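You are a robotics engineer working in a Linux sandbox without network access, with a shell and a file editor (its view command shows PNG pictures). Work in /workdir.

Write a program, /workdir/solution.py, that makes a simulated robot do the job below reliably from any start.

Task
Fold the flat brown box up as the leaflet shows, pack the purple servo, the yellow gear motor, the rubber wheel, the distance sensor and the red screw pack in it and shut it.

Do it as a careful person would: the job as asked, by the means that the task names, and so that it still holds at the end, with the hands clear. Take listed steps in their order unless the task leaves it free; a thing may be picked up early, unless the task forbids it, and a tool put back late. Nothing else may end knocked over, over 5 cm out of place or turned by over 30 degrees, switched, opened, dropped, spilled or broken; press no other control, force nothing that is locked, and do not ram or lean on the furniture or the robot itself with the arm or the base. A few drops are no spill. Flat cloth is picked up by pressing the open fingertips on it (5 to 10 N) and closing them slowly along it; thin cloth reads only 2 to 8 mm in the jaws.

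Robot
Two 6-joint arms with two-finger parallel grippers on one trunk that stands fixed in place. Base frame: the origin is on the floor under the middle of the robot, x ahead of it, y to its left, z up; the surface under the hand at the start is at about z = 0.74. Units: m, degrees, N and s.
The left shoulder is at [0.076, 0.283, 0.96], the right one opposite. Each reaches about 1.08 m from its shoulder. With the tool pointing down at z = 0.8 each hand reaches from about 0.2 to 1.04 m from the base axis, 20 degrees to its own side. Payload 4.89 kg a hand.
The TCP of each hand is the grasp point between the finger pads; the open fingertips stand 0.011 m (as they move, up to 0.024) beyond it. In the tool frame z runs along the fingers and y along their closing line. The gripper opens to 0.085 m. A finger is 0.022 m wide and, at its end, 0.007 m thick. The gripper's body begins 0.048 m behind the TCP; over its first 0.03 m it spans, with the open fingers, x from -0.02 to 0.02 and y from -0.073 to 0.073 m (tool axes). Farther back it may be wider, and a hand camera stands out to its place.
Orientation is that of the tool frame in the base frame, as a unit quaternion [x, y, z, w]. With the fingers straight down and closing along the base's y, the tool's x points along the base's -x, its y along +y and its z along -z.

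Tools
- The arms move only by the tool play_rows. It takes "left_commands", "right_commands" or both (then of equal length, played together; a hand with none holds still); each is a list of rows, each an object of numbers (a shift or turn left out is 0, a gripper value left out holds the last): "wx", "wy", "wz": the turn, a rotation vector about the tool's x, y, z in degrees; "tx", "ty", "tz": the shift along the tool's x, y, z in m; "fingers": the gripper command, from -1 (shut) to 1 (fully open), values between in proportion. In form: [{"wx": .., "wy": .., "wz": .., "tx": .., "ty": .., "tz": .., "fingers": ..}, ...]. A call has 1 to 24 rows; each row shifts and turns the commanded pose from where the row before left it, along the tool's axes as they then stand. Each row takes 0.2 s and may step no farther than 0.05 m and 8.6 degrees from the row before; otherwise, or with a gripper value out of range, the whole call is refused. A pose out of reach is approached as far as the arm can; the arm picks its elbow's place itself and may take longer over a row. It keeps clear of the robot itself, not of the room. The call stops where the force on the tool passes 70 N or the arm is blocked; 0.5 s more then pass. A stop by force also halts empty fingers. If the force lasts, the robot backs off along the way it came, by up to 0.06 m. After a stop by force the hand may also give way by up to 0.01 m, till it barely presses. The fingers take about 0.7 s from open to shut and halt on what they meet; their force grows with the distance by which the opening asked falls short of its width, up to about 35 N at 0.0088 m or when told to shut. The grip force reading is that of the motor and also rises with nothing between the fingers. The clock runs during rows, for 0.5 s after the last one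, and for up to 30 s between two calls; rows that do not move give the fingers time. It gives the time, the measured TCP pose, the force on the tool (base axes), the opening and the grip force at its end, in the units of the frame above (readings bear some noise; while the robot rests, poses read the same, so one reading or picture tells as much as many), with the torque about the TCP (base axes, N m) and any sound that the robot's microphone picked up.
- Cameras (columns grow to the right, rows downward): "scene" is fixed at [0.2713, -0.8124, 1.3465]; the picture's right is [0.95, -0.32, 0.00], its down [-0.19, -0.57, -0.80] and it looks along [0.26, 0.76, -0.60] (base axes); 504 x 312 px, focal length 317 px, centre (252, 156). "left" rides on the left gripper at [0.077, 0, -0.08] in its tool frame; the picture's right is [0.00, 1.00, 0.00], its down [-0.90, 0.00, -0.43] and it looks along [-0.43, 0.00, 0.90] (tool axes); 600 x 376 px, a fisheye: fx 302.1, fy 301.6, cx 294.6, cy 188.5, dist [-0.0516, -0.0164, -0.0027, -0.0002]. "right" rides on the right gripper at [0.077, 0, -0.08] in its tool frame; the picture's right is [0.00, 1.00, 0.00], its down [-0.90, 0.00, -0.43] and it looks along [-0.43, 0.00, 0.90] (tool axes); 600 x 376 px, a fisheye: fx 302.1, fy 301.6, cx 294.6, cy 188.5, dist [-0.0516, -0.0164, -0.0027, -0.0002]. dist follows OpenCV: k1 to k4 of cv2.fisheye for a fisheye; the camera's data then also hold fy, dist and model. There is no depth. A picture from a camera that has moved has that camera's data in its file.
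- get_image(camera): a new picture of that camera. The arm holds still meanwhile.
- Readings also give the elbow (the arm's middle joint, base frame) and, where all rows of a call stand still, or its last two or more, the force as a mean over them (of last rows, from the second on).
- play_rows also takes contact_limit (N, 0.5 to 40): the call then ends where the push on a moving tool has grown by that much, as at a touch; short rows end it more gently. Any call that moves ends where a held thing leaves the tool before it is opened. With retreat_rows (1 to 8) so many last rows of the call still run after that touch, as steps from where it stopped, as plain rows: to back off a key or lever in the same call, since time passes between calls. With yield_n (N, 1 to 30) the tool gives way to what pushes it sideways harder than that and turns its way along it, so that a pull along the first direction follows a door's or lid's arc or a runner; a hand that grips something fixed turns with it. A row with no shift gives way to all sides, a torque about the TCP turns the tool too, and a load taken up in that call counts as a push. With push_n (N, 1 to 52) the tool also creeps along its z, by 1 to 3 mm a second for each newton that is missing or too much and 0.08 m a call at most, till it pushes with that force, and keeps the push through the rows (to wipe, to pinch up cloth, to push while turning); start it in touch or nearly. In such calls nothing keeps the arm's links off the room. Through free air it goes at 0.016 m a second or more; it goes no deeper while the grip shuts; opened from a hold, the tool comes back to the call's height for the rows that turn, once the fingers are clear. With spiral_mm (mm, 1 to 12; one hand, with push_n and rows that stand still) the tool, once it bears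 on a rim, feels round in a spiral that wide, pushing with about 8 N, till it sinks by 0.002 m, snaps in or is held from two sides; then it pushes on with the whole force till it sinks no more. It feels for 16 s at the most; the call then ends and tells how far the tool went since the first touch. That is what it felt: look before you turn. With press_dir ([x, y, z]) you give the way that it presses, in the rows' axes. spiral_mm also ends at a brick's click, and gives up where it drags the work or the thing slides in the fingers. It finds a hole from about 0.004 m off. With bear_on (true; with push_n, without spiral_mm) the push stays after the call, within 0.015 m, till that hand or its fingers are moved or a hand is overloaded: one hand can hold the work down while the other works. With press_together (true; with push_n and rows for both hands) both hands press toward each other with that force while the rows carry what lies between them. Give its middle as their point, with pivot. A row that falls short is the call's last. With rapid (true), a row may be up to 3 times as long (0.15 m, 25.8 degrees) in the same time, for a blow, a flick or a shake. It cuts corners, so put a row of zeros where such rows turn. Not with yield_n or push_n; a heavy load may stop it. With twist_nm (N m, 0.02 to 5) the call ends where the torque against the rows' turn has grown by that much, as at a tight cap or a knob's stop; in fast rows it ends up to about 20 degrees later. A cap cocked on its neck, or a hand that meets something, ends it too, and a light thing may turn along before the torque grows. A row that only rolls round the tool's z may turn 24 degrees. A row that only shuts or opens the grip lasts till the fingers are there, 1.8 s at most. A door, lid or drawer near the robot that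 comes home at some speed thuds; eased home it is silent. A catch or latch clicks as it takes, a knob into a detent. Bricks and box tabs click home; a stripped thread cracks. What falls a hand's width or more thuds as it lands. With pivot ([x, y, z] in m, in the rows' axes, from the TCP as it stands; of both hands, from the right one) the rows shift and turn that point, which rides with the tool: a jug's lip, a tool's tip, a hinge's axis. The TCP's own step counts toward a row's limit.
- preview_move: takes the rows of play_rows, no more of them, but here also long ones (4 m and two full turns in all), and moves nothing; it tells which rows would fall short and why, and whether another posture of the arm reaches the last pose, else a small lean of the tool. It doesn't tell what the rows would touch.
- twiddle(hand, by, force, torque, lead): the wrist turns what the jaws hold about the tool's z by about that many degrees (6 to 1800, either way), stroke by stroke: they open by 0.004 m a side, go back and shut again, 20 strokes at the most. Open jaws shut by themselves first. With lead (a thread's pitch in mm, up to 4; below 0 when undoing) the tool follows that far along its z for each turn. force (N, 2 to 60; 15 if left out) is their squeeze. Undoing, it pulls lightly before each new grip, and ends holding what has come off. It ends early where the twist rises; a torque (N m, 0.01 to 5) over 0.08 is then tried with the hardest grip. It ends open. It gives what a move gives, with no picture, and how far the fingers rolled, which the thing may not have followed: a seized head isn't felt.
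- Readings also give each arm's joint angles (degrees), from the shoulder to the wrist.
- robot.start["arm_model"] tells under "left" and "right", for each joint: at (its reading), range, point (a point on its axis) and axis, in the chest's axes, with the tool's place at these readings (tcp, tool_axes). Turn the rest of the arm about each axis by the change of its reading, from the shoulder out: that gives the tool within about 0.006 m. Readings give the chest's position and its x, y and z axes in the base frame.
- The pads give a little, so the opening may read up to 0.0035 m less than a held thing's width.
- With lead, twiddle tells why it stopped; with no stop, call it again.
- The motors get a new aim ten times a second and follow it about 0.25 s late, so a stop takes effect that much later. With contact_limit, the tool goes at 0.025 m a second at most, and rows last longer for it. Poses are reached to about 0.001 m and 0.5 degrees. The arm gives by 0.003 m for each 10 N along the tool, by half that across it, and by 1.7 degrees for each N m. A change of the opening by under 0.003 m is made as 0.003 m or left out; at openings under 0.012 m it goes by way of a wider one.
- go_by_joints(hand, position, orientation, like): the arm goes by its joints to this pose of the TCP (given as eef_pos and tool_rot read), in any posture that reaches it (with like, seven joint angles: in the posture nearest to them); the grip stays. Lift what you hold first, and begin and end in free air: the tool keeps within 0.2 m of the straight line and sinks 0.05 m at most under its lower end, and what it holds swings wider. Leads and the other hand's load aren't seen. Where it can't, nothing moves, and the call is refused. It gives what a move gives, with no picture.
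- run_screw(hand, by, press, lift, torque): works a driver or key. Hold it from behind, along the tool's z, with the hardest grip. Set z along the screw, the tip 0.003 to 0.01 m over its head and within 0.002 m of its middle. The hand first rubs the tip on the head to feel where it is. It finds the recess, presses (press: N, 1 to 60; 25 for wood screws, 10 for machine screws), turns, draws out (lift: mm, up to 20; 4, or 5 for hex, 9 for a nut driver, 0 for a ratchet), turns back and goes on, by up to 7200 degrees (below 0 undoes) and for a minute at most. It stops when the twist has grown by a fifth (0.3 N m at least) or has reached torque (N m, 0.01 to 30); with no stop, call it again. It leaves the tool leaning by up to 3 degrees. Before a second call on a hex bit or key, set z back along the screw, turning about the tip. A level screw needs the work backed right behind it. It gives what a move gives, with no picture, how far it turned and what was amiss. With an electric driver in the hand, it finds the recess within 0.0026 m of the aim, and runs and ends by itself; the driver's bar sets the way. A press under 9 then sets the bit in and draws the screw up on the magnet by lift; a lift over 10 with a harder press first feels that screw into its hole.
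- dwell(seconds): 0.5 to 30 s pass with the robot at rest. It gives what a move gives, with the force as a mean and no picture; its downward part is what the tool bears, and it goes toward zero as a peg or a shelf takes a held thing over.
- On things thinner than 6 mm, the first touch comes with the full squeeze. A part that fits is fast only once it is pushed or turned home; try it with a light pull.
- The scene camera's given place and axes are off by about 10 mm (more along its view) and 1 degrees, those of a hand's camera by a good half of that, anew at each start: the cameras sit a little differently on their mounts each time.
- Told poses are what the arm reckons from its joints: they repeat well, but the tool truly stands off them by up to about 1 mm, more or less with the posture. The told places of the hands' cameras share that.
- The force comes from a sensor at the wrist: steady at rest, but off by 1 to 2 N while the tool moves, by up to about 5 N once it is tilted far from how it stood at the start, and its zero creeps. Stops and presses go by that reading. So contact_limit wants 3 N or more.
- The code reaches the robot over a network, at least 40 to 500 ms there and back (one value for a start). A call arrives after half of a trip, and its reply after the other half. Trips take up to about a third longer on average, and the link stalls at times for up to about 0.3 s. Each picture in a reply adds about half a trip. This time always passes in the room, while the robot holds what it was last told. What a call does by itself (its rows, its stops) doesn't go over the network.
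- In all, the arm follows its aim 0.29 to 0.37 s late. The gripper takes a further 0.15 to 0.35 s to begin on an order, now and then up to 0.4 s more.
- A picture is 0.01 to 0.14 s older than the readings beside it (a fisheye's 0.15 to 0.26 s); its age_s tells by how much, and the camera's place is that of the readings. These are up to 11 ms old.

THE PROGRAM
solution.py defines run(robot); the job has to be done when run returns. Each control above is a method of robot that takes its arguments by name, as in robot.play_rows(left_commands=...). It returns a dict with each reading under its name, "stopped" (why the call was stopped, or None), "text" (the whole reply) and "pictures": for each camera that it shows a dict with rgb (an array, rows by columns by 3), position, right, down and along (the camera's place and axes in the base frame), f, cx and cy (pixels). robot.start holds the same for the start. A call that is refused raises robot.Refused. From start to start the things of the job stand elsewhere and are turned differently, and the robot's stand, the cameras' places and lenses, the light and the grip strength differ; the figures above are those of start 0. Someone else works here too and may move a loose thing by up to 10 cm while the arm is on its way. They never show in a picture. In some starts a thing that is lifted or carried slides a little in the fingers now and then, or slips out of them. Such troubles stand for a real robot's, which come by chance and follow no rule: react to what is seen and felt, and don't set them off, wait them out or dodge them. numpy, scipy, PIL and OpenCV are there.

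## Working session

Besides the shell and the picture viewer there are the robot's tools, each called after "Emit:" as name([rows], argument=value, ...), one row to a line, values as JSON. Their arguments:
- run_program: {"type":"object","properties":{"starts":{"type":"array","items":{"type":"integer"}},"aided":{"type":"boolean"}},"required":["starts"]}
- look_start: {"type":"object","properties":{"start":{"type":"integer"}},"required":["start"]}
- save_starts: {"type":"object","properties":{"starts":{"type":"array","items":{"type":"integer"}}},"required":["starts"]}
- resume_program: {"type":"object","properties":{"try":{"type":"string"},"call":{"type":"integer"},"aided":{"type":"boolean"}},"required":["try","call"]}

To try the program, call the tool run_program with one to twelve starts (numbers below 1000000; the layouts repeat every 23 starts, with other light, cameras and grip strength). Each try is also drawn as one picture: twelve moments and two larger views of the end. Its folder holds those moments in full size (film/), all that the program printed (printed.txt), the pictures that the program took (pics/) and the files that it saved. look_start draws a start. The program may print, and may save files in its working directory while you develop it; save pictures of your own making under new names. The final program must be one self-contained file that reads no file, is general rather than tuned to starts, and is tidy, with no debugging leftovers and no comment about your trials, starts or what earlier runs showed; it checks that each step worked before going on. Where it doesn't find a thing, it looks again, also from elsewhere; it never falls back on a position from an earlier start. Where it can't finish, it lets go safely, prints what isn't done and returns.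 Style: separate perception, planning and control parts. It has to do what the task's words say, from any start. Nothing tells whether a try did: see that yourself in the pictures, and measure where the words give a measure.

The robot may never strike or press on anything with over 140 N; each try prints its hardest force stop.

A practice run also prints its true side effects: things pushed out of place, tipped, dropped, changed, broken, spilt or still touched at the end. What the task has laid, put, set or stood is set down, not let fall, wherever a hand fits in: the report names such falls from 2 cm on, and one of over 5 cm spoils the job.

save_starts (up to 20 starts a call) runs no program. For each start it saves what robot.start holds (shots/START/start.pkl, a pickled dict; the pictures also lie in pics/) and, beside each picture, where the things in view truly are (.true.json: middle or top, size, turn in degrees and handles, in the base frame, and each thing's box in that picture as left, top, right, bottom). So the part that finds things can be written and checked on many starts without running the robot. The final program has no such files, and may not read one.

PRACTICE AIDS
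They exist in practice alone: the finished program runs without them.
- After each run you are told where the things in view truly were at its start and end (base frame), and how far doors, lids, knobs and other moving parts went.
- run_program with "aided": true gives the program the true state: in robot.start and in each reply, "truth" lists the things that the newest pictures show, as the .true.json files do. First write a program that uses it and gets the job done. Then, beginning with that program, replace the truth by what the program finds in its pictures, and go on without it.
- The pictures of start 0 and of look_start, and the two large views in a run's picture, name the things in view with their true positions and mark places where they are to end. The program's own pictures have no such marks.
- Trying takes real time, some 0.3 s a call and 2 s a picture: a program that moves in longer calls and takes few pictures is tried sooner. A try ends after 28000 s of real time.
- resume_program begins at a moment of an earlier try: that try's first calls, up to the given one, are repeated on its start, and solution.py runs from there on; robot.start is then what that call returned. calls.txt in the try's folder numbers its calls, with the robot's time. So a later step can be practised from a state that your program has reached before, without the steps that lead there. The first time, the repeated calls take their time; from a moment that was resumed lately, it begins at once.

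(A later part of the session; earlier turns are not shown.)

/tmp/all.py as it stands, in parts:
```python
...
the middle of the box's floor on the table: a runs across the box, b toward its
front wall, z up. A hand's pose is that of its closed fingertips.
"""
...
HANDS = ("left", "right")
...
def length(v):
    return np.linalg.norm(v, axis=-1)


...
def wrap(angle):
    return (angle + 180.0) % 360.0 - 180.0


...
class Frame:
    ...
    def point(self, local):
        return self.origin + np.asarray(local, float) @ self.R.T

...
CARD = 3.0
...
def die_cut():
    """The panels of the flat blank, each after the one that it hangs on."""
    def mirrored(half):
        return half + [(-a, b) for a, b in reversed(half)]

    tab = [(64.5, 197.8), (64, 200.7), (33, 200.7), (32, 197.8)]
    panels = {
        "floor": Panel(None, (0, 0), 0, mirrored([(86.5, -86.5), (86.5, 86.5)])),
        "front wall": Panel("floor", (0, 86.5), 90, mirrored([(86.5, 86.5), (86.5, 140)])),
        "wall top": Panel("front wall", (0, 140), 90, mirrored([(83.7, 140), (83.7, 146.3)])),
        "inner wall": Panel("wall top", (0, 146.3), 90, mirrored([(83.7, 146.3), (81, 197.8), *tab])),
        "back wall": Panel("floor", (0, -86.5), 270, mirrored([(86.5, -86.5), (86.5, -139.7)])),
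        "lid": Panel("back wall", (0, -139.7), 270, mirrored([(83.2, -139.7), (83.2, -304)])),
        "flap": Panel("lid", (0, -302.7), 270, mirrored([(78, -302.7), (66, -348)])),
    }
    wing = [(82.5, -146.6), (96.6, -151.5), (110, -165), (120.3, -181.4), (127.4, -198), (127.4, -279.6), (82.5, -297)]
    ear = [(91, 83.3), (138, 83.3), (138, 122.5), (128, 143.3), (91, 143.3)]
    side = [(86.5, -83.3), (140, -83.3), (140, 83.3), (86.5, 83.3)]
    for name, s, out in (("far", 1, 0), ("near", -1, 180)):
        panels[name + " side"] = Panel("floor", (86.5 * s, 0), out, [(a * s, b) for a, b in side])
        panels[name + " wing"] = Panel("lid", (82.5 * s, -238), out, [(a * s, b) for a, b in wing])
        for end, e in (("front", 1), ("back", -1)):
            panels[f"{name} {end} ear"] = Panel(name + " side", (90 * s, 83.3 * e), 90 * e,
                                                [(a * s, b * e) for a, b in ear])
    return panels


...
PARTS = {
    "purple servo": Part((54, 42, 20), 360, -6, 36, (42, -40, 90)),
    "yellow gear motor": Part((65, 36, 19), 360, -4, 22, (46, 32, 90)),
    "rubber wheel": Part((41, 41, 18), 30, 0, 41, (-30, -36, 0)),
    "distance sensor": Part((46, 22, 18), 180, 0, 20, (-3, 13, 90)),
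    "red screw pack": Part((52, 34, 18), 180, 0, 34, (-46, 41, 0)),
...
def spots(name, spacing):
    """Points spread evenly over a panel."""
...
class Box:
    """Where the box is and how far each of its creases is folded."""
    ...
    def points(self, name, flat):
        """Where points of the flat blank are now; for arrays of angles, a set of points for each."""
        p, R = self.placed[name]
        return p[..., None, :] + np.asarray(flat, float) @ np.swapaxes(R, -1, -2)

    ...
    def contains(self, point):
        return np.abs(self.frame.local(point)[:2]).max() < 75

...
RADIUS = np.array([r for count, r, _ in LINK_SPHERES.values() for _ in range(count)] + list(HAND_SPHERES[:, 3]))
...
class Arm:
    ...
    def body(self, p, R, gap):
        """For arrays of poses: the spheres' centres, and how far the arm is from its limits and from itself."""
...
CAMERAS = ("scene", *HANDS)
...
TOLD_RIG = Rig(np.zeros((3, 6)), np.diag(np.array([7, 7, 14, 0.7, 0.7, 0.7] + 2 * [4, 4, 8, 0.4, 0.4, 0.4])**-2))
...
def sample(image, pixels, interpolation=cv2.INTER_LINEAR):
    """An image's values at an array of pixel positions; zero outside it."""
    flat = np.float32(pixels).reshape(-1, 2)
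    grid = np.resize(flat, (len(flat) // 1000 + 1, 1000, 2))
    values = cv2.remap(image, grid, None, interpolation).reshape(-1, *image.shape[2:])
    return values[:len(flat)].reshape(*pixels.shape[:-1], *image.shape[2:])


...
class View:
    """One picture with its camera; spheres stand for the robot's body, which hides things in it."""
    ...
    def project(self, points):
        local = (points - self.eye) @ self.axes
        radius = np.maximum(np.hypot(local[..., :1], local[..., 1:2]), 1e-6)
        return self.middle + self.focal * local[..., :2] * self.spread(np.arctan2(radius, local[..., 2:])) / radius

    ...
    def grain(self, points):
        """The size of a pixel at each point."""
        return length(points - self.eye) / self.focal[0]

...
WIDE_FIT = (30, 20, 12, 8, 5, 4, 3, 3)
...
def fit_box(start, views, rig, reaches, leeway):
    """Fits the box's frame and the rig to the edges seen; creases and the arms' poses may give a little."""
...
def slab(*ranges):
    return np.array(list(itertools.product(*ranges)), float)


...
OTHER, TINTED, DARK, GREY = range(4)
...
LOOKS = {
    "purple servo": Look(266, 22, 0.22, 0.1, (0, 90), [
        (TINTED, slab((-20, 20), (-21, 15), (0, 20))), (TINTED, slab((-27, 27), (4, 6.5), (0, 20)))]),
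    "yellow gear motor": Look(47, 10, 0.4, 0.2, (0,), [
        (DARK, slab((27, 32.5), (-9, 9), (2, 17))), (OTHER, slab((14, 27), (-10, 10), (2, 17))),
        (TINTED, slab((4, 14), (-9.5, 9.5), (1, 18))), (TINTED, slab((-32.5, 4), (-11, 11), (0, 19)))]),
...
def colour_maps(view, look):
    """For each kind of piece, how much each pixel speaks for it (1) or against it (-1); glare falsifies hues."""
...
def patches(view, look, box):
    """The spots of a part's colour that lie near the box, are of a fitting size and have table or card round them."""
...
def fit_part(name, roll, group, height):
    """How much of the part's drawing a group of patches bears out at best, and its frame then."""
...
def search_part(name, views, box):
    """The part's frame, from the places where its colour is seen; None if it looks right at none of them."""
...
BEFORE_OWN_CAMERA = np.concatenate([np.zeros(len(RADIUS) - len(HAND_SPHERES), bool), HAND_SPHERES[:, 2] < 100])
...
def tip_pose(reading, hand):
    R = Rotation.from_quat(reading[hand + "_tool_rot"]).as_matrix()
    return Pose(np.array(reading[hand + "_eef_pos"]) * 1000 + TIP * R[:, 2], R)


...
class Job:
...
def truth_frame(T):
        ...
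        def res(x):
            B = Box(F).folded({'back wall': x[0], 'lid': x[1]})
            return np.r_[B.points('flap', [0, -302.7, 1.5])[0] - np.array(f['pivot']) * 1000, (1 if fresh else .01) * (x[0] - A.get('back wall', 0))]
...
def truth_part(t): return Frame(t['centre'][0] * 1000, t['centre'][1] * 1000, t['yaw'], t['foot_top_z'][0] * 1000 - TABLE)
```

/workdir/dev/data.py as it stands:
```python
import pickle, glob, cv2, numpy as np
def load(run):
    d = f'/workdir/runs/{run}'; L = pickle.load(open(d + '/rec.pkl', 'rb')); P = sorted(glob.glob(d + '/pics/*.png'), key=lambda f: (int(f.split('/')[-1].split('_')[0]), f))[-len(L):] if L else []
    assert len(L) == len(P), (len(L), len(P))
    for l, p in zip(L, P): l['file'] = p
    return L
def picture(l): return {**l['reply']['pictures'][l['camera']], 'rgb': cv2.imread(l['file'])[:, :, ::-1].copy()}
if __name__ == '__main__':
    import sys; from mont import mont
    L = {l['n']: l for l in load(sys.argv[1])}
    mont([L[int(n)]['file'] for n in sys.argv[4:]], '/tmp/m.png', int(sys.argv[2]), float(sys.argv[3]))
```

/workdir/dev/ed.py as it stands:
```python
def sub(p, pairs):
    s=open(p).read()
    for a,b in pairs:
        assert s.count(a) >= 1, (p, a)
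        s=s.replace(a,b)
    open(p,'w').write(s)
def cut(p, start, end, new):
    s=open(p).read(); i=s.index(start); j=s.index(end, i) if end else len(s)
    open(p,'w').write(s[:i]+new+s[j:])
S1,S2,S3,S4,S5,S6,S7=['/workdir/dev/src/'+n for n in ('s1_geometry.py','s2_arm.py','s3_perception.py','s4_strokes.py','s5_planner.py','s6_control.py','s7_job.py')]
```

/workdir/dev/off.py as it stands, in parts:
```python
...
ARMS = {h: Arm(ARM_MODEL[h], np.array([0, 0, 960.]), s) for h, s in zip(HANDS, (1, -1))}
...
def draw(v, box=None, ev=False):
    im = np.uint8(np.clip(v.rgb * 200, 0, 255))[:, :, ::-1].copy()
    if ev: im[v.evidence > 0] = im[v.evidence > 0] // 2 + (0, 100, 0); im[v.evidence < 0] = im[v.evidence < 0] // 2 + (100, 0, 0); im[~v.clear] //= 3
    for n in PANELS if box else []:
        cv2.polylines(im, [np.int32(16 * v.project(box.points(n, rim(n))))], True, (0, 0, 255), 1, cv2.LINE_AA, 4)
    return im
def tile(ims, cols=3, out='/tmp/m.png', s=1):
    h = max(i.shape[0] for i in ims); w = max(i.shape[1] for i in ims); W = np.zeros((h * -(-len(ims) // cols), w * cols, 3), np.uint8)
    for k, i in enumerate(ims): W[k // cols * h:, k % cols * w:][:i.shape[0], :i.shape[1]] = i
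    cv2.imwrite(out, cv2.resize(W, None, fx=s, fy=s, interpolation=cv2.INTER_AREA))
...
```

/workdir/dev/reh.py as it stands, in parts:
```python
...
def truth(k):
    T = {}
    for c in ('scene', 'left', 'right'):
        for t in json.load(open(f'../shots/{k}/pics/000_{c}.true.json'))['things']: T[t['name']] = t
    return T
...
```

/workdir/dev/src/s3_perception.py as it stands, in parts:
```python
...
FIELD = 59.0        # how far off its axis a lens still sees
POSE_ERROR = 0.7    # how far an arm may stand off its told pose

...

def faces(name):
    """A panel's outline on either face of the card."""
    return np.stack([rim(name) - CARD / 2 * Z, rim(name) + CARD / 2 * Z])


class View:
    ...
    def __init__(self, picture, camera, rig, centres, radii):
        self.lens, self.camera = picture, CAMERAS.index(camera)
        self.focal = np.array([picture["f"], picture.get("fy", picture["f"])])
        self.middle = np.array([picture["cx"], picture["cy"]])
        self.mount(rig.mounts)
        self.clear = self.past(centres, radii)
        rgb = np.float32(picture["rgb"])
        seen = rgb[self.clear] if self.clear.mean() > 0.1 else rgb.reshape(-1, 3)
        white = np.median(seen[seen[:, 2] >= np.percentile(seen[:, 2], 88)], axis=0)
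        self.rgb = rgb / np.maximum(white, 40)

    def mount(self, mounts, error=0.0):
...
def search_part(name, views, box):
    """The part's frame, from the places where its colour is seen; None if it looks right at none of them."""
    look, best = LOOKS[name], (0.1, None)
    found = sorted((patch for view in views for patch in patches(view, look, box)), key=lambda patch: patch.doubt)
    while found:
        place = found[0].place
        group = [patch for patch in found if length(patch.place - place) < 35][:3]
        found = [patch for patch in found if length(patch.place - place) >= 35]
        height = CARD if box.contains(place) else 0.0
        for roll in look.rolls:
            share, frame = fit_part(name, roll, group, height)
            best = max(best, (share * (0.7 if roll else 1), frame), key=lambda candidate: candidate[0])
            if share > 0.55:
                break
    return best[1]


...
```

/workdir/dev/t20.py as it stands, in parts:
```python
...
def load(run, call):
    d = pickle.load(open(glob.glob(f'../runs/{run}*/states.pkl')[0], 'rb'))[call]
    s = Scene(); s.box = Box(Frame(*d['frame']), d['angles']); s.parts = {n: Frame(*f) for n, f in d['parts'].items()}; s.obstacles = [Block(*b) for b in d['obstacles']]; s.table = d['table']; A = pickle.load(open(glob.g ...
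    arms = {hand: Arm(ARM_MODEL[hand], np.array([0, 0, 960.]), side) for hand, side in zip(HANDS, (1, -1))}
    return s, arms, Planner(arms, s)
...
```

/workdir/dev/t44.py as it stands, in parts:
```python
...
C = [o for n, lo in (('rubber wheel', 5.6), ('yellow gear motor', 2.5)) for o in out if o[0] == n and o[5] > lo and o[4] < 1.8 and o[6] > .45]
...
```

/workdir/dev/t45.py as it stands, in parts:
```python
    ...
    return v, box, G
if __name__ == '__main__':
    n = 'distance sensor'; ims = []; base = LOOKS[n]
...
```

Emit:
save_starts(starts=[1000,1001,1002,1003,1004,1005,1006,1007,1008,1009,1010,1011,1012,1013,1014,1015,1016,1017,1018,1019])

```text
shots/1000: start.pkl, pics/000_scene.true.json, pics/000_right.true.json, pics/000_left.true.json
shots/1001: start.pkl, pics/000_scene.true.json, pics/000_right.true.json, pics/000_left.true.json
shots/1002: start.pkl, pics/000_scene.true.json, pics/000_right.true.json, pics/000_left.true.json
shots/1003: start.pkl, pics/000_scene.true.json, pics/000_right.true.json, pics/000_left.true.json
shots/1004: start.pkl, pics/000_scene.true.json, pics/000_right.true.json, pics/000_left.true.json
shots/1005: start.pkl, pics/000_scene.true.json, pics/000_right.true.json, pics/000_left.true.json
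shots/1006: start.pkl, pics/000_scene.true.json, pics/000_right.true.json, pics/000_left.true.json
shots/1007: start.pkl, pics/000_scene.true.json, pics/000_right.true.json, pics/000_left.true.json
shots/1008: start.pkl, pics/000_scene.true.json, pics/000_right.true.json, pics/000_left.true.json
shots/1009: start.pkl, pics/000_scene.true.json, pics/000_right.true.json, pics/000_left.true.json
shots/1010: start.pkl, pics/000_scene.true.json, pics/000_right.true.json, pics/000_left.true.json
shots/1011: start.pkl, pics/000_scene.true.json, pics/000_right.true.json, pics/000_left.true.json
shots/1012: start.pkl, pics/000_scene.true.json, pics/000_right.true.json, pics/000_left.true.json
shots/1013: start.pkl, pics/000_scene.true.json, pics/000_right.true.json, pics/000_left.true.json
shots/1014: start.pkl, pics/000_scene.true.json, pics/000_right.true.json, pics/000_left.true.json
shots/1015: start.pkl, pics/000_scene.true.json, pics/000_right.true.json, pics/000_left.true.json
shots/1016: start.pkl, pics/000_scene.true.json, pics/000_right.true.json, pics/000_left.true.json
shots/1017: start.pkl, pics/000_scene.true.json, pics/000_right.true.json, pics/000_left.true.json
shots/1018: start.pkl, pics/000_scene.true.json, pics/000_right.true.json, pics/000_left.true.json
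shots/1019: start.pkl, pics/000_scene.true.json, pics/000_right.true.json, pics/000_left.true.json
```

```bash
ls /workdir/shots/1000 /workdir/shots/1000/pics; head -c 900 /workdir/shots/1000/pics/*scene.true.json
```

```text
/workdir/shots/1000:
pics
start.pkl

/workdir/shots/1000/pics:
000_left.json
000_left.png
000_left.true.json
000_right.json
000_right.png
000_right.true.json
000_scene.json
000_scene.png
000_scene.true.json
{"time_s": 0.0, "things": [{"name": "flat brown box", "centre": [0.4, -0.16, 0.741], "size": [0.173, 0.173, 0.003], "yaw": -178.0, "tilt": 0, "foot_top_z": [0.74, 0.743], "box": [187, 143, 262, 197]}, {"name": "purple servo", "centre": [0.317, 0.118, 0.75], "size": [0.054, 0.042, 0.02], "yaw": -63.0, "tilt": 0, "foot_top_z": [0.74, 0.76], "box": [167, 115, 183, 128]}, {"name": "flat brown box inside", "top": [0.4, -0.161, 0.743], "size": [0.146, 0.136], "yaw": -178.0}, {"name": "yellow gear motor", "centre": [0.473, 0.101, 0.749], "size": [0.065, 0.036, 0.019], "yaw": 174.0, "tilt": 0, "foot_top_z": [0.74, 0.759], "box": [211, 109, 230, 118]}, {"name": "rubber wheel", "centre": [0.602, -0.039, 0.749], "size": [0.041, 0.041, 0.018], "yaw": -151.0, "tilt": 0, "foot_top_z": [0.74, 0.758], "box": [263, 122, 275, 133]}, {"name": "distance sensor", "centre": [0.46, 0.175, 0.749], "size": [0.04
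```

Emit:
save_starts(starts=[1020,1021,1022,1023,1024,1025,1026,1027,1028,1029,1030,1031,1032,1033,1034,1035,1036,1037,1038,1039])

```text
shots/1020: start.pkl, pics/000_scene.true.json, pics/000_right.true.json, pics/000_left.true.json
shots/1021: start.pkl, pics/000_scene.true.json, pics/000_right.true.json, pics/000_left.true.json
shots/1022: start.pkl, pics/000_scene.true.json, pics/000_right.true.json, pics/000_left.true.json
shots/1023: start.pkl, pics/000_scene.true.json, pics/000_right.true.json, pics/000_left.true.json
shots/1024: start.pkl, pics/000_scene.true.json, pics/000_right.true.json, pics/000_left.true.json
shots/1025: start.pkl, pics/000_scene.true.json, pics/000_right.true.json, pics/000_left.true.json
shots/1026: start.pkl, pics/000_scene.true.json, pics/000_right.true.json, pics/000_left.true.json
shots/1027: start.pkl, pics/000_scene.true.json, pics/000_right.true.json, pics/000_left.true.json
shots/1028: start.pkl, pics/000_scene.true.json, pics/000_right.true.json, pics/000_left.true.json
shots/1029: start.pkl, pics/000_scene.true.json, pics/000_right.true.json, pics/000_left.true.json
shots/1030: start.pkl, pics/000_scene.true.json, pics/000_right.true.json, pics/000_left.true.json
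shots/1031: start.pkl, pics/000_scene.true.json, pics/000_right.true.json, pics/000_left.true.json
shots/1032: start.pkl, pics/000_scene.true.json, pics/000_right.true.json, pics/000_left.true.json
shots/1033: start.pkl, pics/000_scene.true.json, pics/000_right.true.json, pics/000_left.true.json
shots/1034: start.pkl, pics/000_scene.true.json, pics/000_right.true.json, pics/000_left.true.json
shots/1035: start.pkl, pics/000_scene.true.json, pics/000_right.true.json, pics/000_left.true.json
shots/1036: start.pkl, pics/000_scene.true.json, pics/000_right.true.json, pics/000_left.true.json
shots/1037: start.pkl, pics/000_scene.true.json, pics/000_right.true.json, pics/000_left.true.json
shots/1038: start.pkl, pics/000_scene.true.json, pics/000_right.true.json, pics/000_left.true.json
shots/1039: start.pkl, pics/000_scene.true.json, pics/000_right.true.json, pics/000_left.true.json
```

Emit:
save_starts(starts=[1040,1041,1042,1043,1044,1045,1046,1047,1048,1049,1050,1051,1052,1053,1054,1055,1056,1057,1058,1059])

```text
shots/1040: start.pkl, pics/000_scene.true.json, pics/000_right.true.json, pics/000_left.true.json
shots/1041: start.pkl, pics/000_scene.true.json, pics/000_right.true.json, pics/000_left.true.json
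shots/1042: start.pkl, pics/000_scene.true.json, pics/000_right.true.json, pics/000_left.true.json
shots/1043: start.pkl, pics/000_scene.true.json, pics/000_right.true.json, pics/000_left.true.json
shots/1044: start.pkl, pics/000_scene.true.json, pics/000_right.true.json, pics/000_left.true.json
shots/1045: start.pkl, pics/000_scene.true.json, pics/000_right.true.json, pics/000_left.true.json
shots/1046: start.pkl, pics/000_scene.true.json, pics/000_right.true.json, pics/000_left.true.json
shots/1047: start.pkl, pics/000_scene.true.json, pics/000_right.true.json, pics/000_left.true.json
shots/1048: start.pkl, pics/000_scene.true.json, pics/000_right.true.json, pics/000_left.true.json
shots/1049: start.pkl, pics/000_scene.true.json, pics/000_right.true.json, pics/000_left.true.json
shots/1050: start.pkl, pics/000_scene.true.json, pics/000_right.true.json, pics/000_left.true.json
shots/1051: start.pkl, pics/000_scene.true.json, pics/000_right.true.json, pics/000_left.true.json
shots/1052: start.pkl, pics/000_scene.true.json, pics/000_right.true.json, pics/000_left.true.json
shots/1053: start.pkl, pics/000_scene.true.json, pics/000_right.true.json, pics/000_left.true.json
shots/1054: start.pkl, pics/000_scene.true.json, pics/000_right.true.json, pics/000_left.true.json
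shots/1055: start.pkl, pics/000_scene.true.json, pics/000_right.true.json, pics/000_left.true.json
shots/1056: start.pkl, pics/000_scene.true.json, pics/000_right.true.json, pics/000_left.true.json
shots/1057: start.pkl, pics/000_scene.true.json, pics/000_right.true.json, pics/000_left.true.json
shots/1058: start.pkl, pics/000_scene.true.json, pics/000_right.true.json, pics/000_left.true.json
shots/1059: start.pkl, pics/000_scene.true.json, pics/000_right.true.json, pics/000_left.true.json
```

Emit:
save_starts(starts=[1060,1061,1062,1063,1064,1065,1066,1067,1068,1069,1070,1071,1072,1073,1074,1075,1076,1077,1078,1079])

```text
shots/1060: start.pkl, pics/000_scene.true.json, pics/000_right.true.json, pics/000_left.true.json
shots/1061: start.pkl, pics/000_scene.true.json, pics/000_right.true.json, pics/000_left.true.json
shots/1062: start.pkl, pics/000_scene.true.json, pics/000_right.true.json, pics/000_left.true.json
shots/1063: start.pkl, pics/000_scene.true.json, pics/000_right.true.json, pics/000_left.true.json
shots/1064: start.pkl, pics/000_scene.true.json, pics/000_right.true.json, pics/000_left.true.json
shots/1065: start.pkl, pics/000_scene.true.json, pics/000_right.true.json, pics/000_left.true.json
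shots/1066: start.pkl, pics/000_scene.true.json, pics/000_right.true.json, pics/000_left.true.json
shots/1067: start.pkl, pics/000_scene.true.json, pics/000_right.true.json, pics/000_left.true.json
shots/1068: start.pkl, pics/000_scene.true.json, pics/000_right.true.json, pics/000_left.true.json
shots/1069: start.pkl, pics/000_scene.true.json, pics/000_right.true.json, pics/000_left.true.json
shots/1070: start.pkl, pics/000_scene.true.json, pics/000_right.true.json, pics/000_left.true.json
shots/1071: start.pkl, pics/000_scene.true.json, pics/000_right.true.json, pics/000_left.true.json
shots/1072: start.pkl, pics/000_scene.true.json, pics/000_right.true.json, pics/000_left.true.json
shots/1073: start.pkl, pics/000_scene.true.json, pics/000_right.true.json, pics/000_left.true.json
shots/1074: start.pkl, pics/000_scene.true.json, pics/000_right.true.json, pics/000_left.true.json
shots/1075: start.pkl, pics/000_scene.true.json, pics/000_right.true.json, pics/000_left.true.json
shots/1076: start.pkl, pics/000_scene.true.json, pics/000_right.true.json, pics/000_left.true.json
shots/1077: start.pkl, pics/000_scene.true.json, pics/000_right.true.json, pics/000_left.true.json
shots/1078: start.pkl, pics/000_scene.true.json, pics/000_right.true.json, pics/000_left.true.json
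shots/1079: start.pkl, pics/000_scene.true.json, pics/000_right.true.json, pics/000_left.true.json
```

Emit:
save_starts(starts=[1080,1081,1082,1083,1084,1085,1086,1087,1088,1089,1090,1091,1092,1093,1094,1095,1096,1097,1098,1099])

```text
shots/1080: start.pkl, pics/000_scene.true.json, pics/000_right.true.json, pics/000_left.true.json
shots/1081: start.pkl, pics/000_scene.true.json, pics/000_right.true.json, pics/000_left.true.json
shots/1082: start.pkl, pics/000_scene.true.json, pics/000_right.true.json, pics/000_left.true.json
shots/1083: start.pkl, pics/000_scene.true.json, pics/000_right.true.json, pics/000_left.true.json
shots/1084: start.pkl, pics/000_scene.true.json, pics/000_right.true.json, pics/000_left.true.json
shots/1085: start.pkl, pics/000_scene.true.json, pics/000_right.true.json, pics/000_left.true.json
shots/1086: start.pkl, pics/000_scene.true.json, pics/000_right.true.json, pics/000_left.true.json
shots/1087: start.pkl, pics/000_scene.true.json, pics/000_right.true.json, pics/000_left.true.json
shots/1088: start.pkl, pics/000_scene.true.json, pics/000_right.true.json, pics/000_left.true.json
shots/1089: start.pkl, pics/000_scene.true.json, pics/000_right.true.json, pics/000_left.true.json
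shots/1090: start.pkl, pics/000_scene.true.json, pics/000_right.true.json, pics/000_left.true.json
shots/1091: start.pkl, pics/000_scene.true.json, pics/000_right.true.json, pics/000_left.true.json
shots/1092: start.pkl, pics/000_scene.true.json, pics/000_right.true.json, pics/000_left.true.json
shots/1093: start.pkl, pics/000_scene.true.json, pics/000_right.true.json, pics/000_left.true.json
shots/1094: start.pkl, pics/000_scene.true.json, pics/000_right.true.json, pics/000_left.true.json
shots/1095: start.pkl, pics/000_scene.true.json, pics/000_right.true.json, pics/000_left.true.json
shots/1096: start.pkl, pics/000_scene.true.json, pics/000_right.true.json, pics/000_left.true.json
shots/1097: start.pkl, pics/000_scene.true.json, pics/000_right.true.json, pics/000_left.true.json
shots/1098: start.pkl, pics/000_scene.true.json, pics/000_right.true.json, pics/000_left.true.json
shots/1099: start.pkl, pics/000_scene.true.json, pics/000_right.true.json, pics/000_left.true.json
```

```bash
cd /workdir/dev; export OMP_NUM_THREADS=1; cat > t51.py <<'EOF'
from off import *
import json, os, multiprocessing as mp
def views(st):
    S = pickle.load(open(f'../shots/{st}/start.pkl', 'rb')); P = {h: tip_pose(S, h) for h in HANDS}; C = np.array([ARMS[h].body(*P[h], 85.)[0] for h in HANDS]); V = []; T = {}
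    for c in CAMERAS:
        own = np.array([[h == c] for h in HANDS]); shown, radii = ~own | BEFORE_OWN_CAMERA, RADIUS + np.where(own, 2, 10)
        V.append(View(S['pictures'][c], c, TOLD_RIG, C[shown], radii[shown])); T.update({t['name']: t for t in json.load(open(f'../shots/{st}/pics/000_{c}.true.json'))['things']})
    return V, T
def work(st):
    V, T = views(st); F = truth_frame(T)
    if F is None: return []
    fit = fit_box(Box(F), V, TOLD_RIG, WIDE_FIT, 3); res = []
    for c, v in zip(CAMERAS, V):
        pts = np.concatenate([fit.box.points(n, spots(n, 12)) for n in ('floor', 'lid', 'back wall', 'front wall')]); px = v.project(pts); ok = sample(np.uint8(v.clear), px, cv2.INTER_NEAREST) > 0
        if ok.sum() > 150:
            ring = fit.box.frame.point([(a, b, 0) for a in (-150, 150) for b in range(-340, 200, 15)] + [(a, 212, 0) for a in range(-100, 100, 15)]); rp = v.project(ring); rok = sample(np.uint8(v.clear), rp, cv2.INTER_NEAREST) > 0
            r, g, b = np.median(sample(v.rgb, px[ok]), 0)
            res.append((st, c, 'card', (sample(v.evidence, px[ok]) > .5).mean(), (sample(v.evidence, rp[rok]) < -.5).mean() if rok.any() else 1, (r - b) / (r + b + .02), (g - b) / (r - b)))
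        for n in PARTS:
            if n not in T: continue
            G = truth_part(T[n]); pts = G.point(slab((-35, 0, 35), (-28, 0, 28), (0, 20)))
            if not sample(np.uint8(v.clear), v.project(pts), cv2.INTER_NEAREST).all() or v.grain(G.origin) > 2.6: continue
            P = [p for p in patches(v, LOOKS[n], fit.box) if length(p.place - G.origin) < 40]; E = search_part(n, [v], fit.box)
            res.append((st, c, n, max([fit_part(n, 0, [p], 0)[0] for p in P] or [-1]), length(E.origin - G.origin) if E else 999, v.grain(G.origin), 0))
    return res
if __name__ == '__main__':
    with mp.Pool(2) as p: R = [r for rs in p.imap(work, sorted(os.listdir('../shots'))) for r in rs]
    pickle.dump(R, open('t51.pkl', 'wb'))
    for n in ['card', *PARTS]:
        X_ = [r for r in R if r[2] == n]; print(n, len(X_)); print(np.percentile([r[3:] for r in X_], [0, 1, 5, 50, 95, 100], axis=0).T[:4 if n == 'card' else 2]); print([(r[0], r[1], np.round(r[3:6], 2).tolist()) for r in sorted(X_, key=lambda r: r[3])[:5]])
EOF
time timeout 570 python3 t51.py
```

```text
card 260
[[0.7  0.95 0.97 0.99 1.   1.  ]
 [0.58 0.58 0.69 1.   1.   1.  ]
 [0.17 0.18 0.19 0.2  0.21 0.24]
 [0.46 0.51 0.54 0.56 0.59 0.62]]
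[('1083', 'scene', [0.7, 0.58, 0.2]), ('1024', 'scene', [0.93, 0.71, 0.19]), ('4', 'right', [0.94, 0.91, 0.24]), ('1016', 'left', [0.96, 0.98, 0.19]), ('12', 'left', [0.96, 1.0, 0.19])]
purple servo 73
[[0.45 0.46 0.53 0.65 0.74 0.76]
 [0.38 0.44 0.84 2.07 4.2  5.88]]
[('1076', 'scene', [0.45, 1.38, 2.15]), ('1048', 'scene', [0.46, 2.28, 2.55]), ('1083', 'left', [0.51, 4.53, 1.29]), ('1083', 'right', [0.52, 2.5, 1.75]), ('1062', 'left', [0.54, 4.0, 1.28])]
yellow gear motor 146
[[ 0.28  0.39  0.47  0.62  0.77  0.87]
 [ 0.24  0.32  0.8   2.4   6.32 26.25]]
[('1099', 'left', [0.28, 4.6, 1.49]), ('1028', 'left', [0.38, 2.5, 1.88]), ('1022', 'left', [0.39, 2.5, 1.49]), ('1076', 'scene', [0.39, 6.31, 2.35]), ('8', 'right', [0.41, 1.7, 1.98])]
rubber wheel 190
[[0.13 0.32 0.44 0.59 0.72 0.77]
 [0.1  0.28 0.56 2.02 4.   5.98]]
[('17', 'right', [0.13, 3.07, 1.84]), ('1022', 'left', [0.27, 2.36, 1.59]), ('1063', 'left', [0.33, 1.78, 1.95]), ('1062', 'scene', [0.39, 1.5, 2.56]), ('1016', 'scene', [0.4, 2.32, 2.46])]
distance sensor 195
[[ -0.14   0.17   0.27   0.49   0.64   0.7 ]
 [  0.13   0.21   0.56   2.28   4.91 999.  ]]
[('1099', 'left', [-0.14, 999.0, 1.44]), ('16', 'left', [-0.09, 999.0, 1.79]), ('1067', 'left', [0.19, 2.09, 1.27]), ('1032', 'left', [0.21, 1.59, 1.4]), ('1028', 'left', [0.21, 1.86, 1.87])]
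red screw pack 223
[[0.43 0.47 0.52 0.7  0.78 0.85]
 [0.43 0.49 0.78 2.1  4.5  6.45]]
[('1076', 'scene', [0.43, 0.89, 2.54]), ('8', 'right', [0.44, 0.96, 1.78]), ('1063', 'left', [0.46, 1.06, 1.86]), ('1041', 'left', [0.48, 3.35, 1.89]), ('1075', 'right', [0.5, 2.36, 1.66])]
real	1m51.807s
user	3m39.220s
sys	0m0.667s
```

```bash
cd /workdir/dev; export OMP_NUM_THREADS=1; python3 - <<'EOF'
from t51 import *
ims = []
for st, c in (('1083', 0), ('1099', 1), ('16', 1), ('17', 2), ('1022', 1), ('1028', 1)):
    V, T = views(st); v = V[c]; ims.append(np.vstack([v.lens['rgb'][:, :, ::-1], draw(v, None, True)]))
tile(ims, 3, s=0.9)
EOF
```

```text
(no output)
```

View /tmp/m.png

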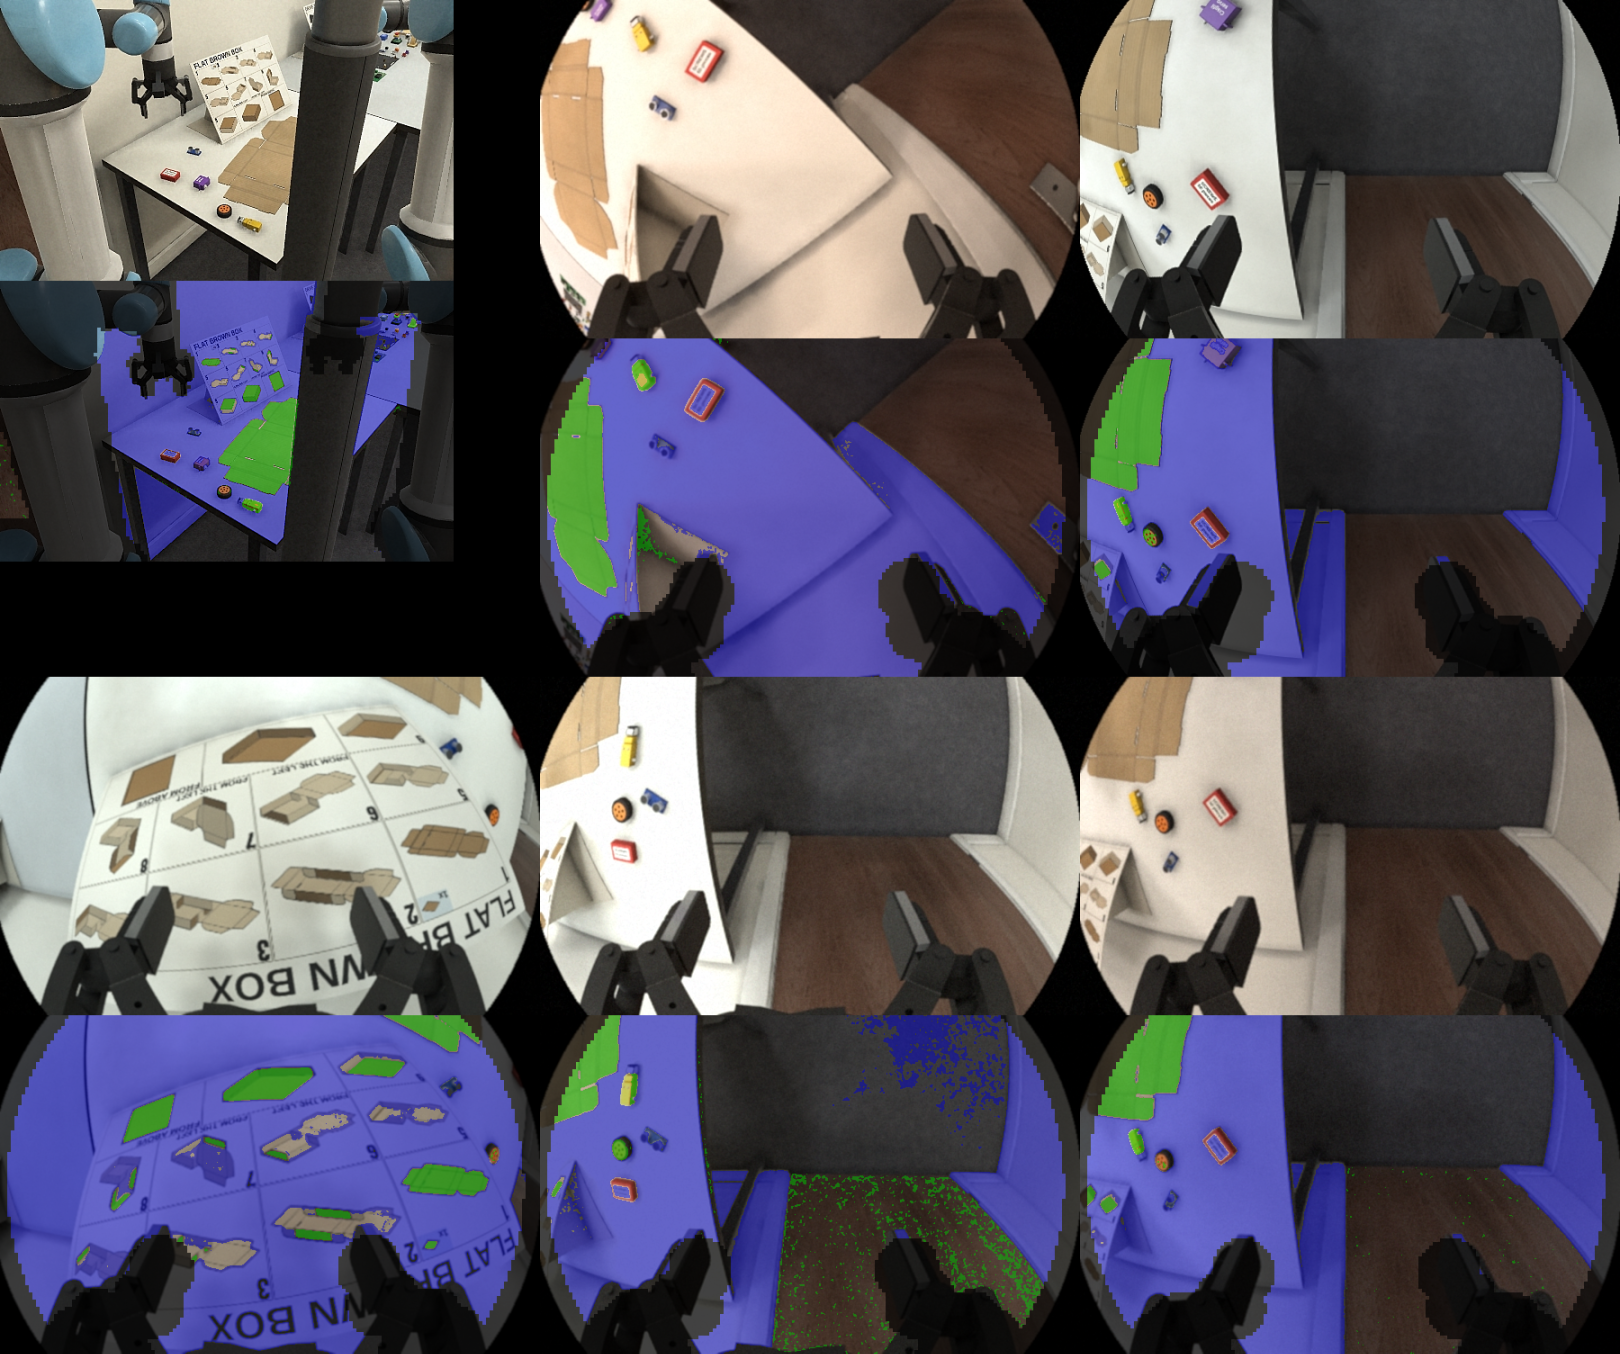

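```bash
cd /workdir/dev; export OMP_NUM_THREADS=1; python3 - <<'EOF'
from t51 import *
ims = []
for st, c, n in (('1099', 1, 'distance sensor'), ('16', 1, 'distance sensor'), ('1067', 1, 'distance sensor'), ('1032', 1, 'distance sensor'), ('1099', 1, 'yellow gear motor'), ('17', 2, 'rubber wheel'), ('1022', 1, 'rubber wheel')):
    V, T = views(st); v = V[c]; x, y = np.int32(v.project(truth_part(T[n]).origin)); M = colour_maps(v, LOOKS[n]); hsv = cv2.cvtColor(v.rgb, cv2.COLOR_RGB2HSV)
    col = [draw(v)] + [np.repeat(np.uint8(np.clip(m, 0, 255))[..., None], 3, 2) for m in (127 + 127 * M[..., TINTED], 127 + 127 * M[..., DARK], 127 + 4 * wrap(hsv[..., 0] - LOOKS[n].hue), 500 * hsv[..., 1])]
    ims.append(np.vstack([cv2.resize(cv2.copyMakeBorder(c, 25, 25, 25, 25, 0)[y:y + 50, x:x + 50], None, fx=4, fy=4, interpolation=0) for c in col]))
    w = hsv[y - 12:y + 12, x - 12:x + 12].reshape(-1, 3); w = w[(np.abs(wrap(w[:, 0] - LOOKS[n].hue)) < 50) & (w[:, 1] > .1)]; print(st, np.percentile(w, [10, 50, 90], axis=0).T.tolist())
tile(ims, 7)
EOF
```

```text
1099 [[235.7591522216797, 244.87156677246094, 262.21669311523436], [0.12102060616016388, 0.22908367216587067, 0.326401424407959], [0.4545454680919647, 0.5930736064910889, 0.7359307408332825]]
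16 [[223.3723175048828, 225.21731567382812, 228.28199768066406], [0.11454652398824691, 0.21780426800251007, 0.5513670802116396], [0.3657894849777222, 0.5219298005104065, 0.7105262875556946]]
1067 [[225.09739685058594, 227.11485290527344, 229.06549987792968], [0.1136505737900734, 0.2469875067472458, 0.33512982726097107], [0.648913049697876, 0.7336956262588501, 0.97826087474823]]
1032 [[225.3317077636719, 227.06591796875, 229.4308349609375], [0.13970184028148652, 0.3475176692008972, 0.43593152761459353], [0.3787878751754761, 0.6161616444587708, 0.7696969628334046]]
1099 [[21.038658142089844, 41.63253211975098, 49.659189224243164], [0.15005293488502502, 0.5752560198307037, 0.6981931924819946], [0.5568627715110779, 0.9627451002597809, 1.0]]
17 [[19.468385696411133, 23.14014434814453, 24.68162612915039], [0.1915054231882096, 0.6210018396377563, 0.7810458660125732], [0.3096234202384949, 0.6820083856582642, 0.7983263492584229]]
1022 [[24.696792221069337, 29.148887634277344, 39.99987030029297], [0.1633440598845482, 0.4899909049272537, 0.6418143093585968], [0.1721568673849106, 0.637254923582077, 0.9882352948188782]]
```

View /tmp/m.png

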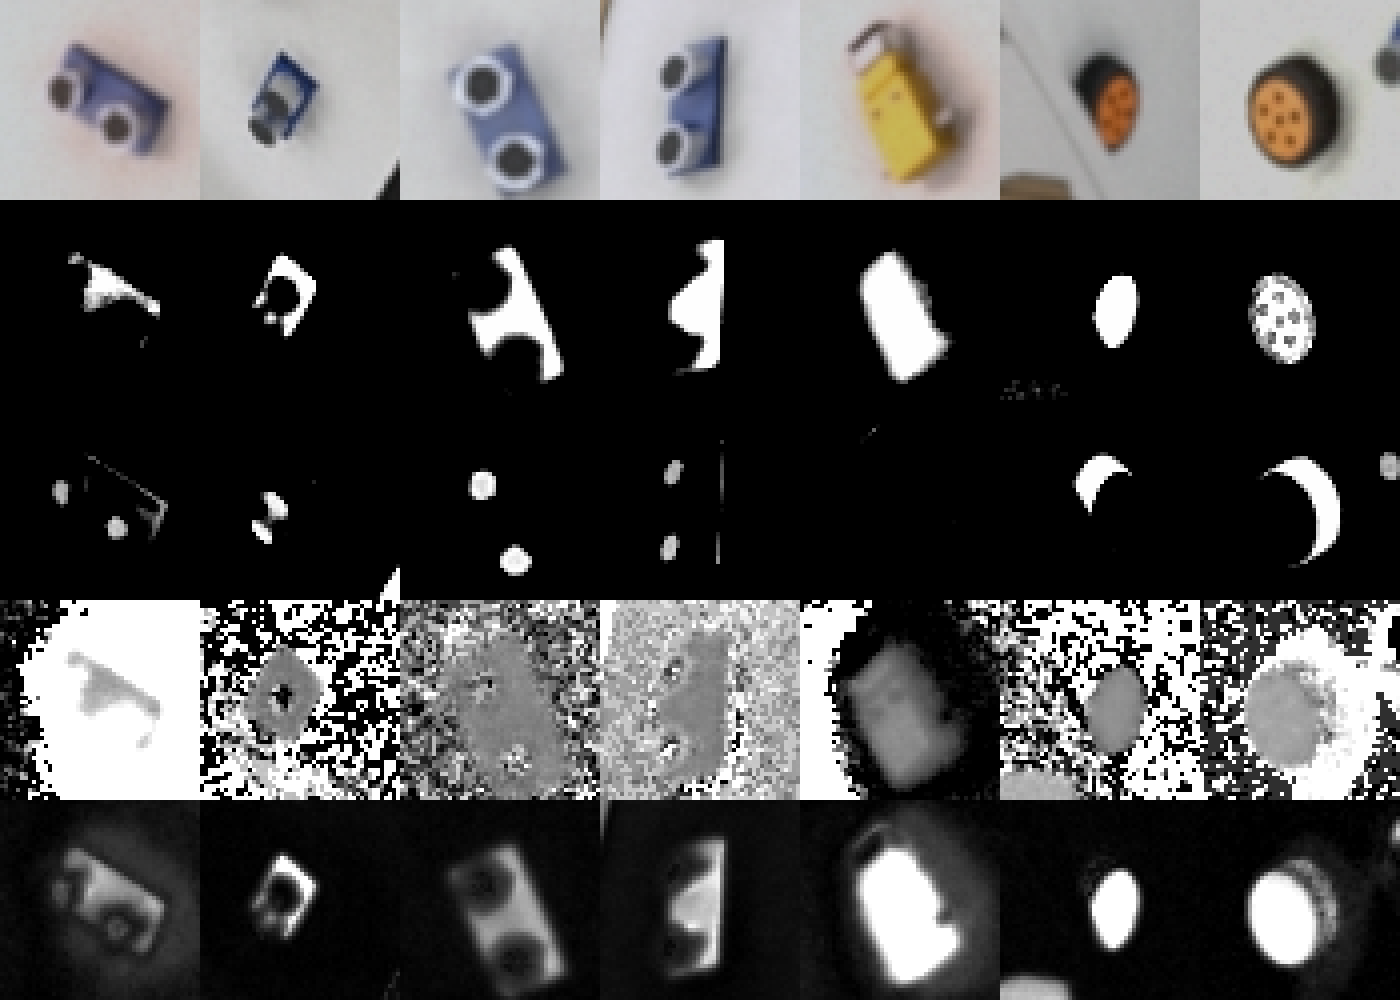

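```bash
cd /workdir/dev; export OMP_NUM_THREADS=1; python3 - <<'EOF'
from ed import *
sub(S3, [('''        rgb = np.float32(picture["rgb"])
        seen = rgb[self.clear] if self.clear.mean() > 0.1 else rgb.reshape(-1, 3)
        white = np.median(seen[seen[:, 2] >= np.percentile(seen[:, 2], 88)], axis=0)
        self.rgb = rgb / np.maximum(white, 40)
''', '''        self.rgb = balanced(np.float32(picture["rgb"]), self.clear)
'''),
('''def faces(name):''', '''def balanced(rgb, clear):
    """The picture with its palest surface made white; clipped pixels say little about the colour cast."""
    seen = rgb[clear] if clear.mean() > 0.1 else rgb.reshape(-1, 3)
    level = max(np.percentile(seen[:, 2], 94), 1)
    pale = seen[seen[:, 2] >= 0.75 * level]
    cast = np.median(pale[np.argsort(pale[:, 2] * (pale.max(1) < CLIPPED))[-len(seen) // 8:]], axis=0)
    scaled = rgb / np.maximum(cast * level / cast[2], 40)
    return np.float32(np.where(rgb < CLIPPED, scaled, scaled.max(-1, keepdims=True)))


def faces(name):'''),
('''POSE_ERROR = 0.7 ''', '''CLIPPED = 250       # a channel's value from which it may have run over
POSE_ERROR = 0.7 '''),
('''level = max(np.percentile(seen[:, 2], 94), 1)
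    pale = seen[seen[:, 2] >= 0.75 * level]
    cast = np.median(pale[np.argsort(pale[:, 2] * (pale.max(1) < CLIPPED))[-len(seen) // 8:]], axis=0)
''', '''level = np.percentile(seen[:, 2], 94)
    pale = seen[seen[:, 2] >= 0.75 * level]
    cast = np.median(pale[np.argsort(pale[:, 2] * (pale.max(1) < CLIPPED))[-len(seen) // 8:]], axis=0) + 0.1
'''),
('''        place = found[0].place
        group = [patch for patch in found if length(patch.place - place) < 35][:3]
        found = [patch for patch in found if length(patch.place - place) >= 35]
        height = CARD if box.contains(place) else 0.0
        for roll in look.rolls:
            share, frame = fit_part(name, roll, group, height)
            best = max(best, (share * (0.7 if roll else 1), frame), key=lambda candidate: candidate[0])
            if share > 0.55:
                break
''', '''        near = [patch for patch in found if length(patch.place - found[0].place) < 35]
        height = CARD if box.contains(near[0].place) else 0.0
        for roll in look.rolls:
            share, frame = fit_part(name, roll, near[:3], height)
            best = max(best, (share * (0.7 if roll else 1), frame), key=lambda candidate: candidate[0])
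            if share > 0.55:
                break
        found = [patch for patch in found if patch not in (near if best[0] > 0.25 else near[:3])]
''')])
EOF
awk 'length>120{print FILENAME":"FNR}' src/*.py; time timeout 570 python3 t51.py
```

```text
card 260
[[0.71 0.95 0.97 0.99 1.   1.  ]
 [0.58 0.58 0.69 1.   1.   1.  ]
 [0.17 0.18 0.19 0.2  0.21 0.23]
 [0.53 0.53 0.54 0.56 0.59 0.61]]
[('1083', 'scene', [0.71, 0.58, 0.2]), ('1024', 'scene', [0.93, 0.71, 0.19]), ('4', 'right', [0.93, 0.91, 0.21]), ('1016', 'left', [0.96, 0.98, 0.18]), ('12', 'left', [0.96, 1.0, 0.19])]
purple servo 73
[[0.45 0.46 0.54 0.66 0.74 0.77]
 [0.4  0.47 0.81 1.99 4.   5.77]]
[('1076', 'scene', [0.45, 1.38, 2.15]), ('1048', 'scene', [0.46, 2.28, 2.55]), ('1062', 'left', [0.54, 3.31, 1.28]), ('1074', 'right', [0.54, 4.07, 1.99]), ('1014', 'left', [0.55, 2.62, 1.44])]
yellow gear motor 146
[[ 0.39  0.39  0.47  0.61  0.77  0.87]
 [ 0.24  0.55  0.84  2.35  6.38 27.1 ]]
[('1028', 'left', [0.39, 2.4, 1.88]), ('1022', 'left', [0.39, 2.51, 1.49]), ('1076', 'scene', [0.39, 6.31, 2.35]), ('1099', 'left', [0.41, 4.45, 1.5]), ('8', 'right', [0.41, 1.09, 1.98])]
rubber wheel 190
[[0.13 0.32 0.45 0.59 0.72 0.77]
 [0.12 0.27 0.55 1.99 3.94 6.01]]
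[('17', 'right', [0.13, 3.08, 1.84]), ('1022', 'left', [0.27, 2.3, 1.59]), ('1063', 'left', [0.33, 1.76, 1.95]), ('1062', 'scene', [0.39, 1.51, 2.56]), ('1016', 'scene', [0.4, 2.29, 2.46])]
distance sensor 195
[[ -0.03   0.21   0.28   0.49   0.64   0.7 ]
 [  0.13   0.21   0.49   2.25   4.86 999.  ]]
[('1014', 'right', [-0.03, 999.0, 1.98]), ('1067', 'left', [0.19, 2.08, 1.27]), ('1066', 'left', [0.21, 1.88, 1.39]), ('1032', 'left', [0.21, 1.6, 1.4]), ('1028', 'left', [0.22, 1.89, 1.87])]
red screw pack 223
[[0.43 0.44 0.52 0.69 0.78 0.83]
 [0.43 0.48 0.78 2.15 4.46 6.45]]
[('1076', 'scene', [0.43, 0.88, 2.54]), ('8', 'right', [0.44, 0.9, 1.78]), ('7', 'left', [0.44, 1.01, 1.66]), ('1063', 'left', [0.45, 0.95, 1.86]), ('1041', 'left', [0.49, 3.36, 1.89])]
real	1m53.442s
user	3m43.106s
sys	0m0.224s
```

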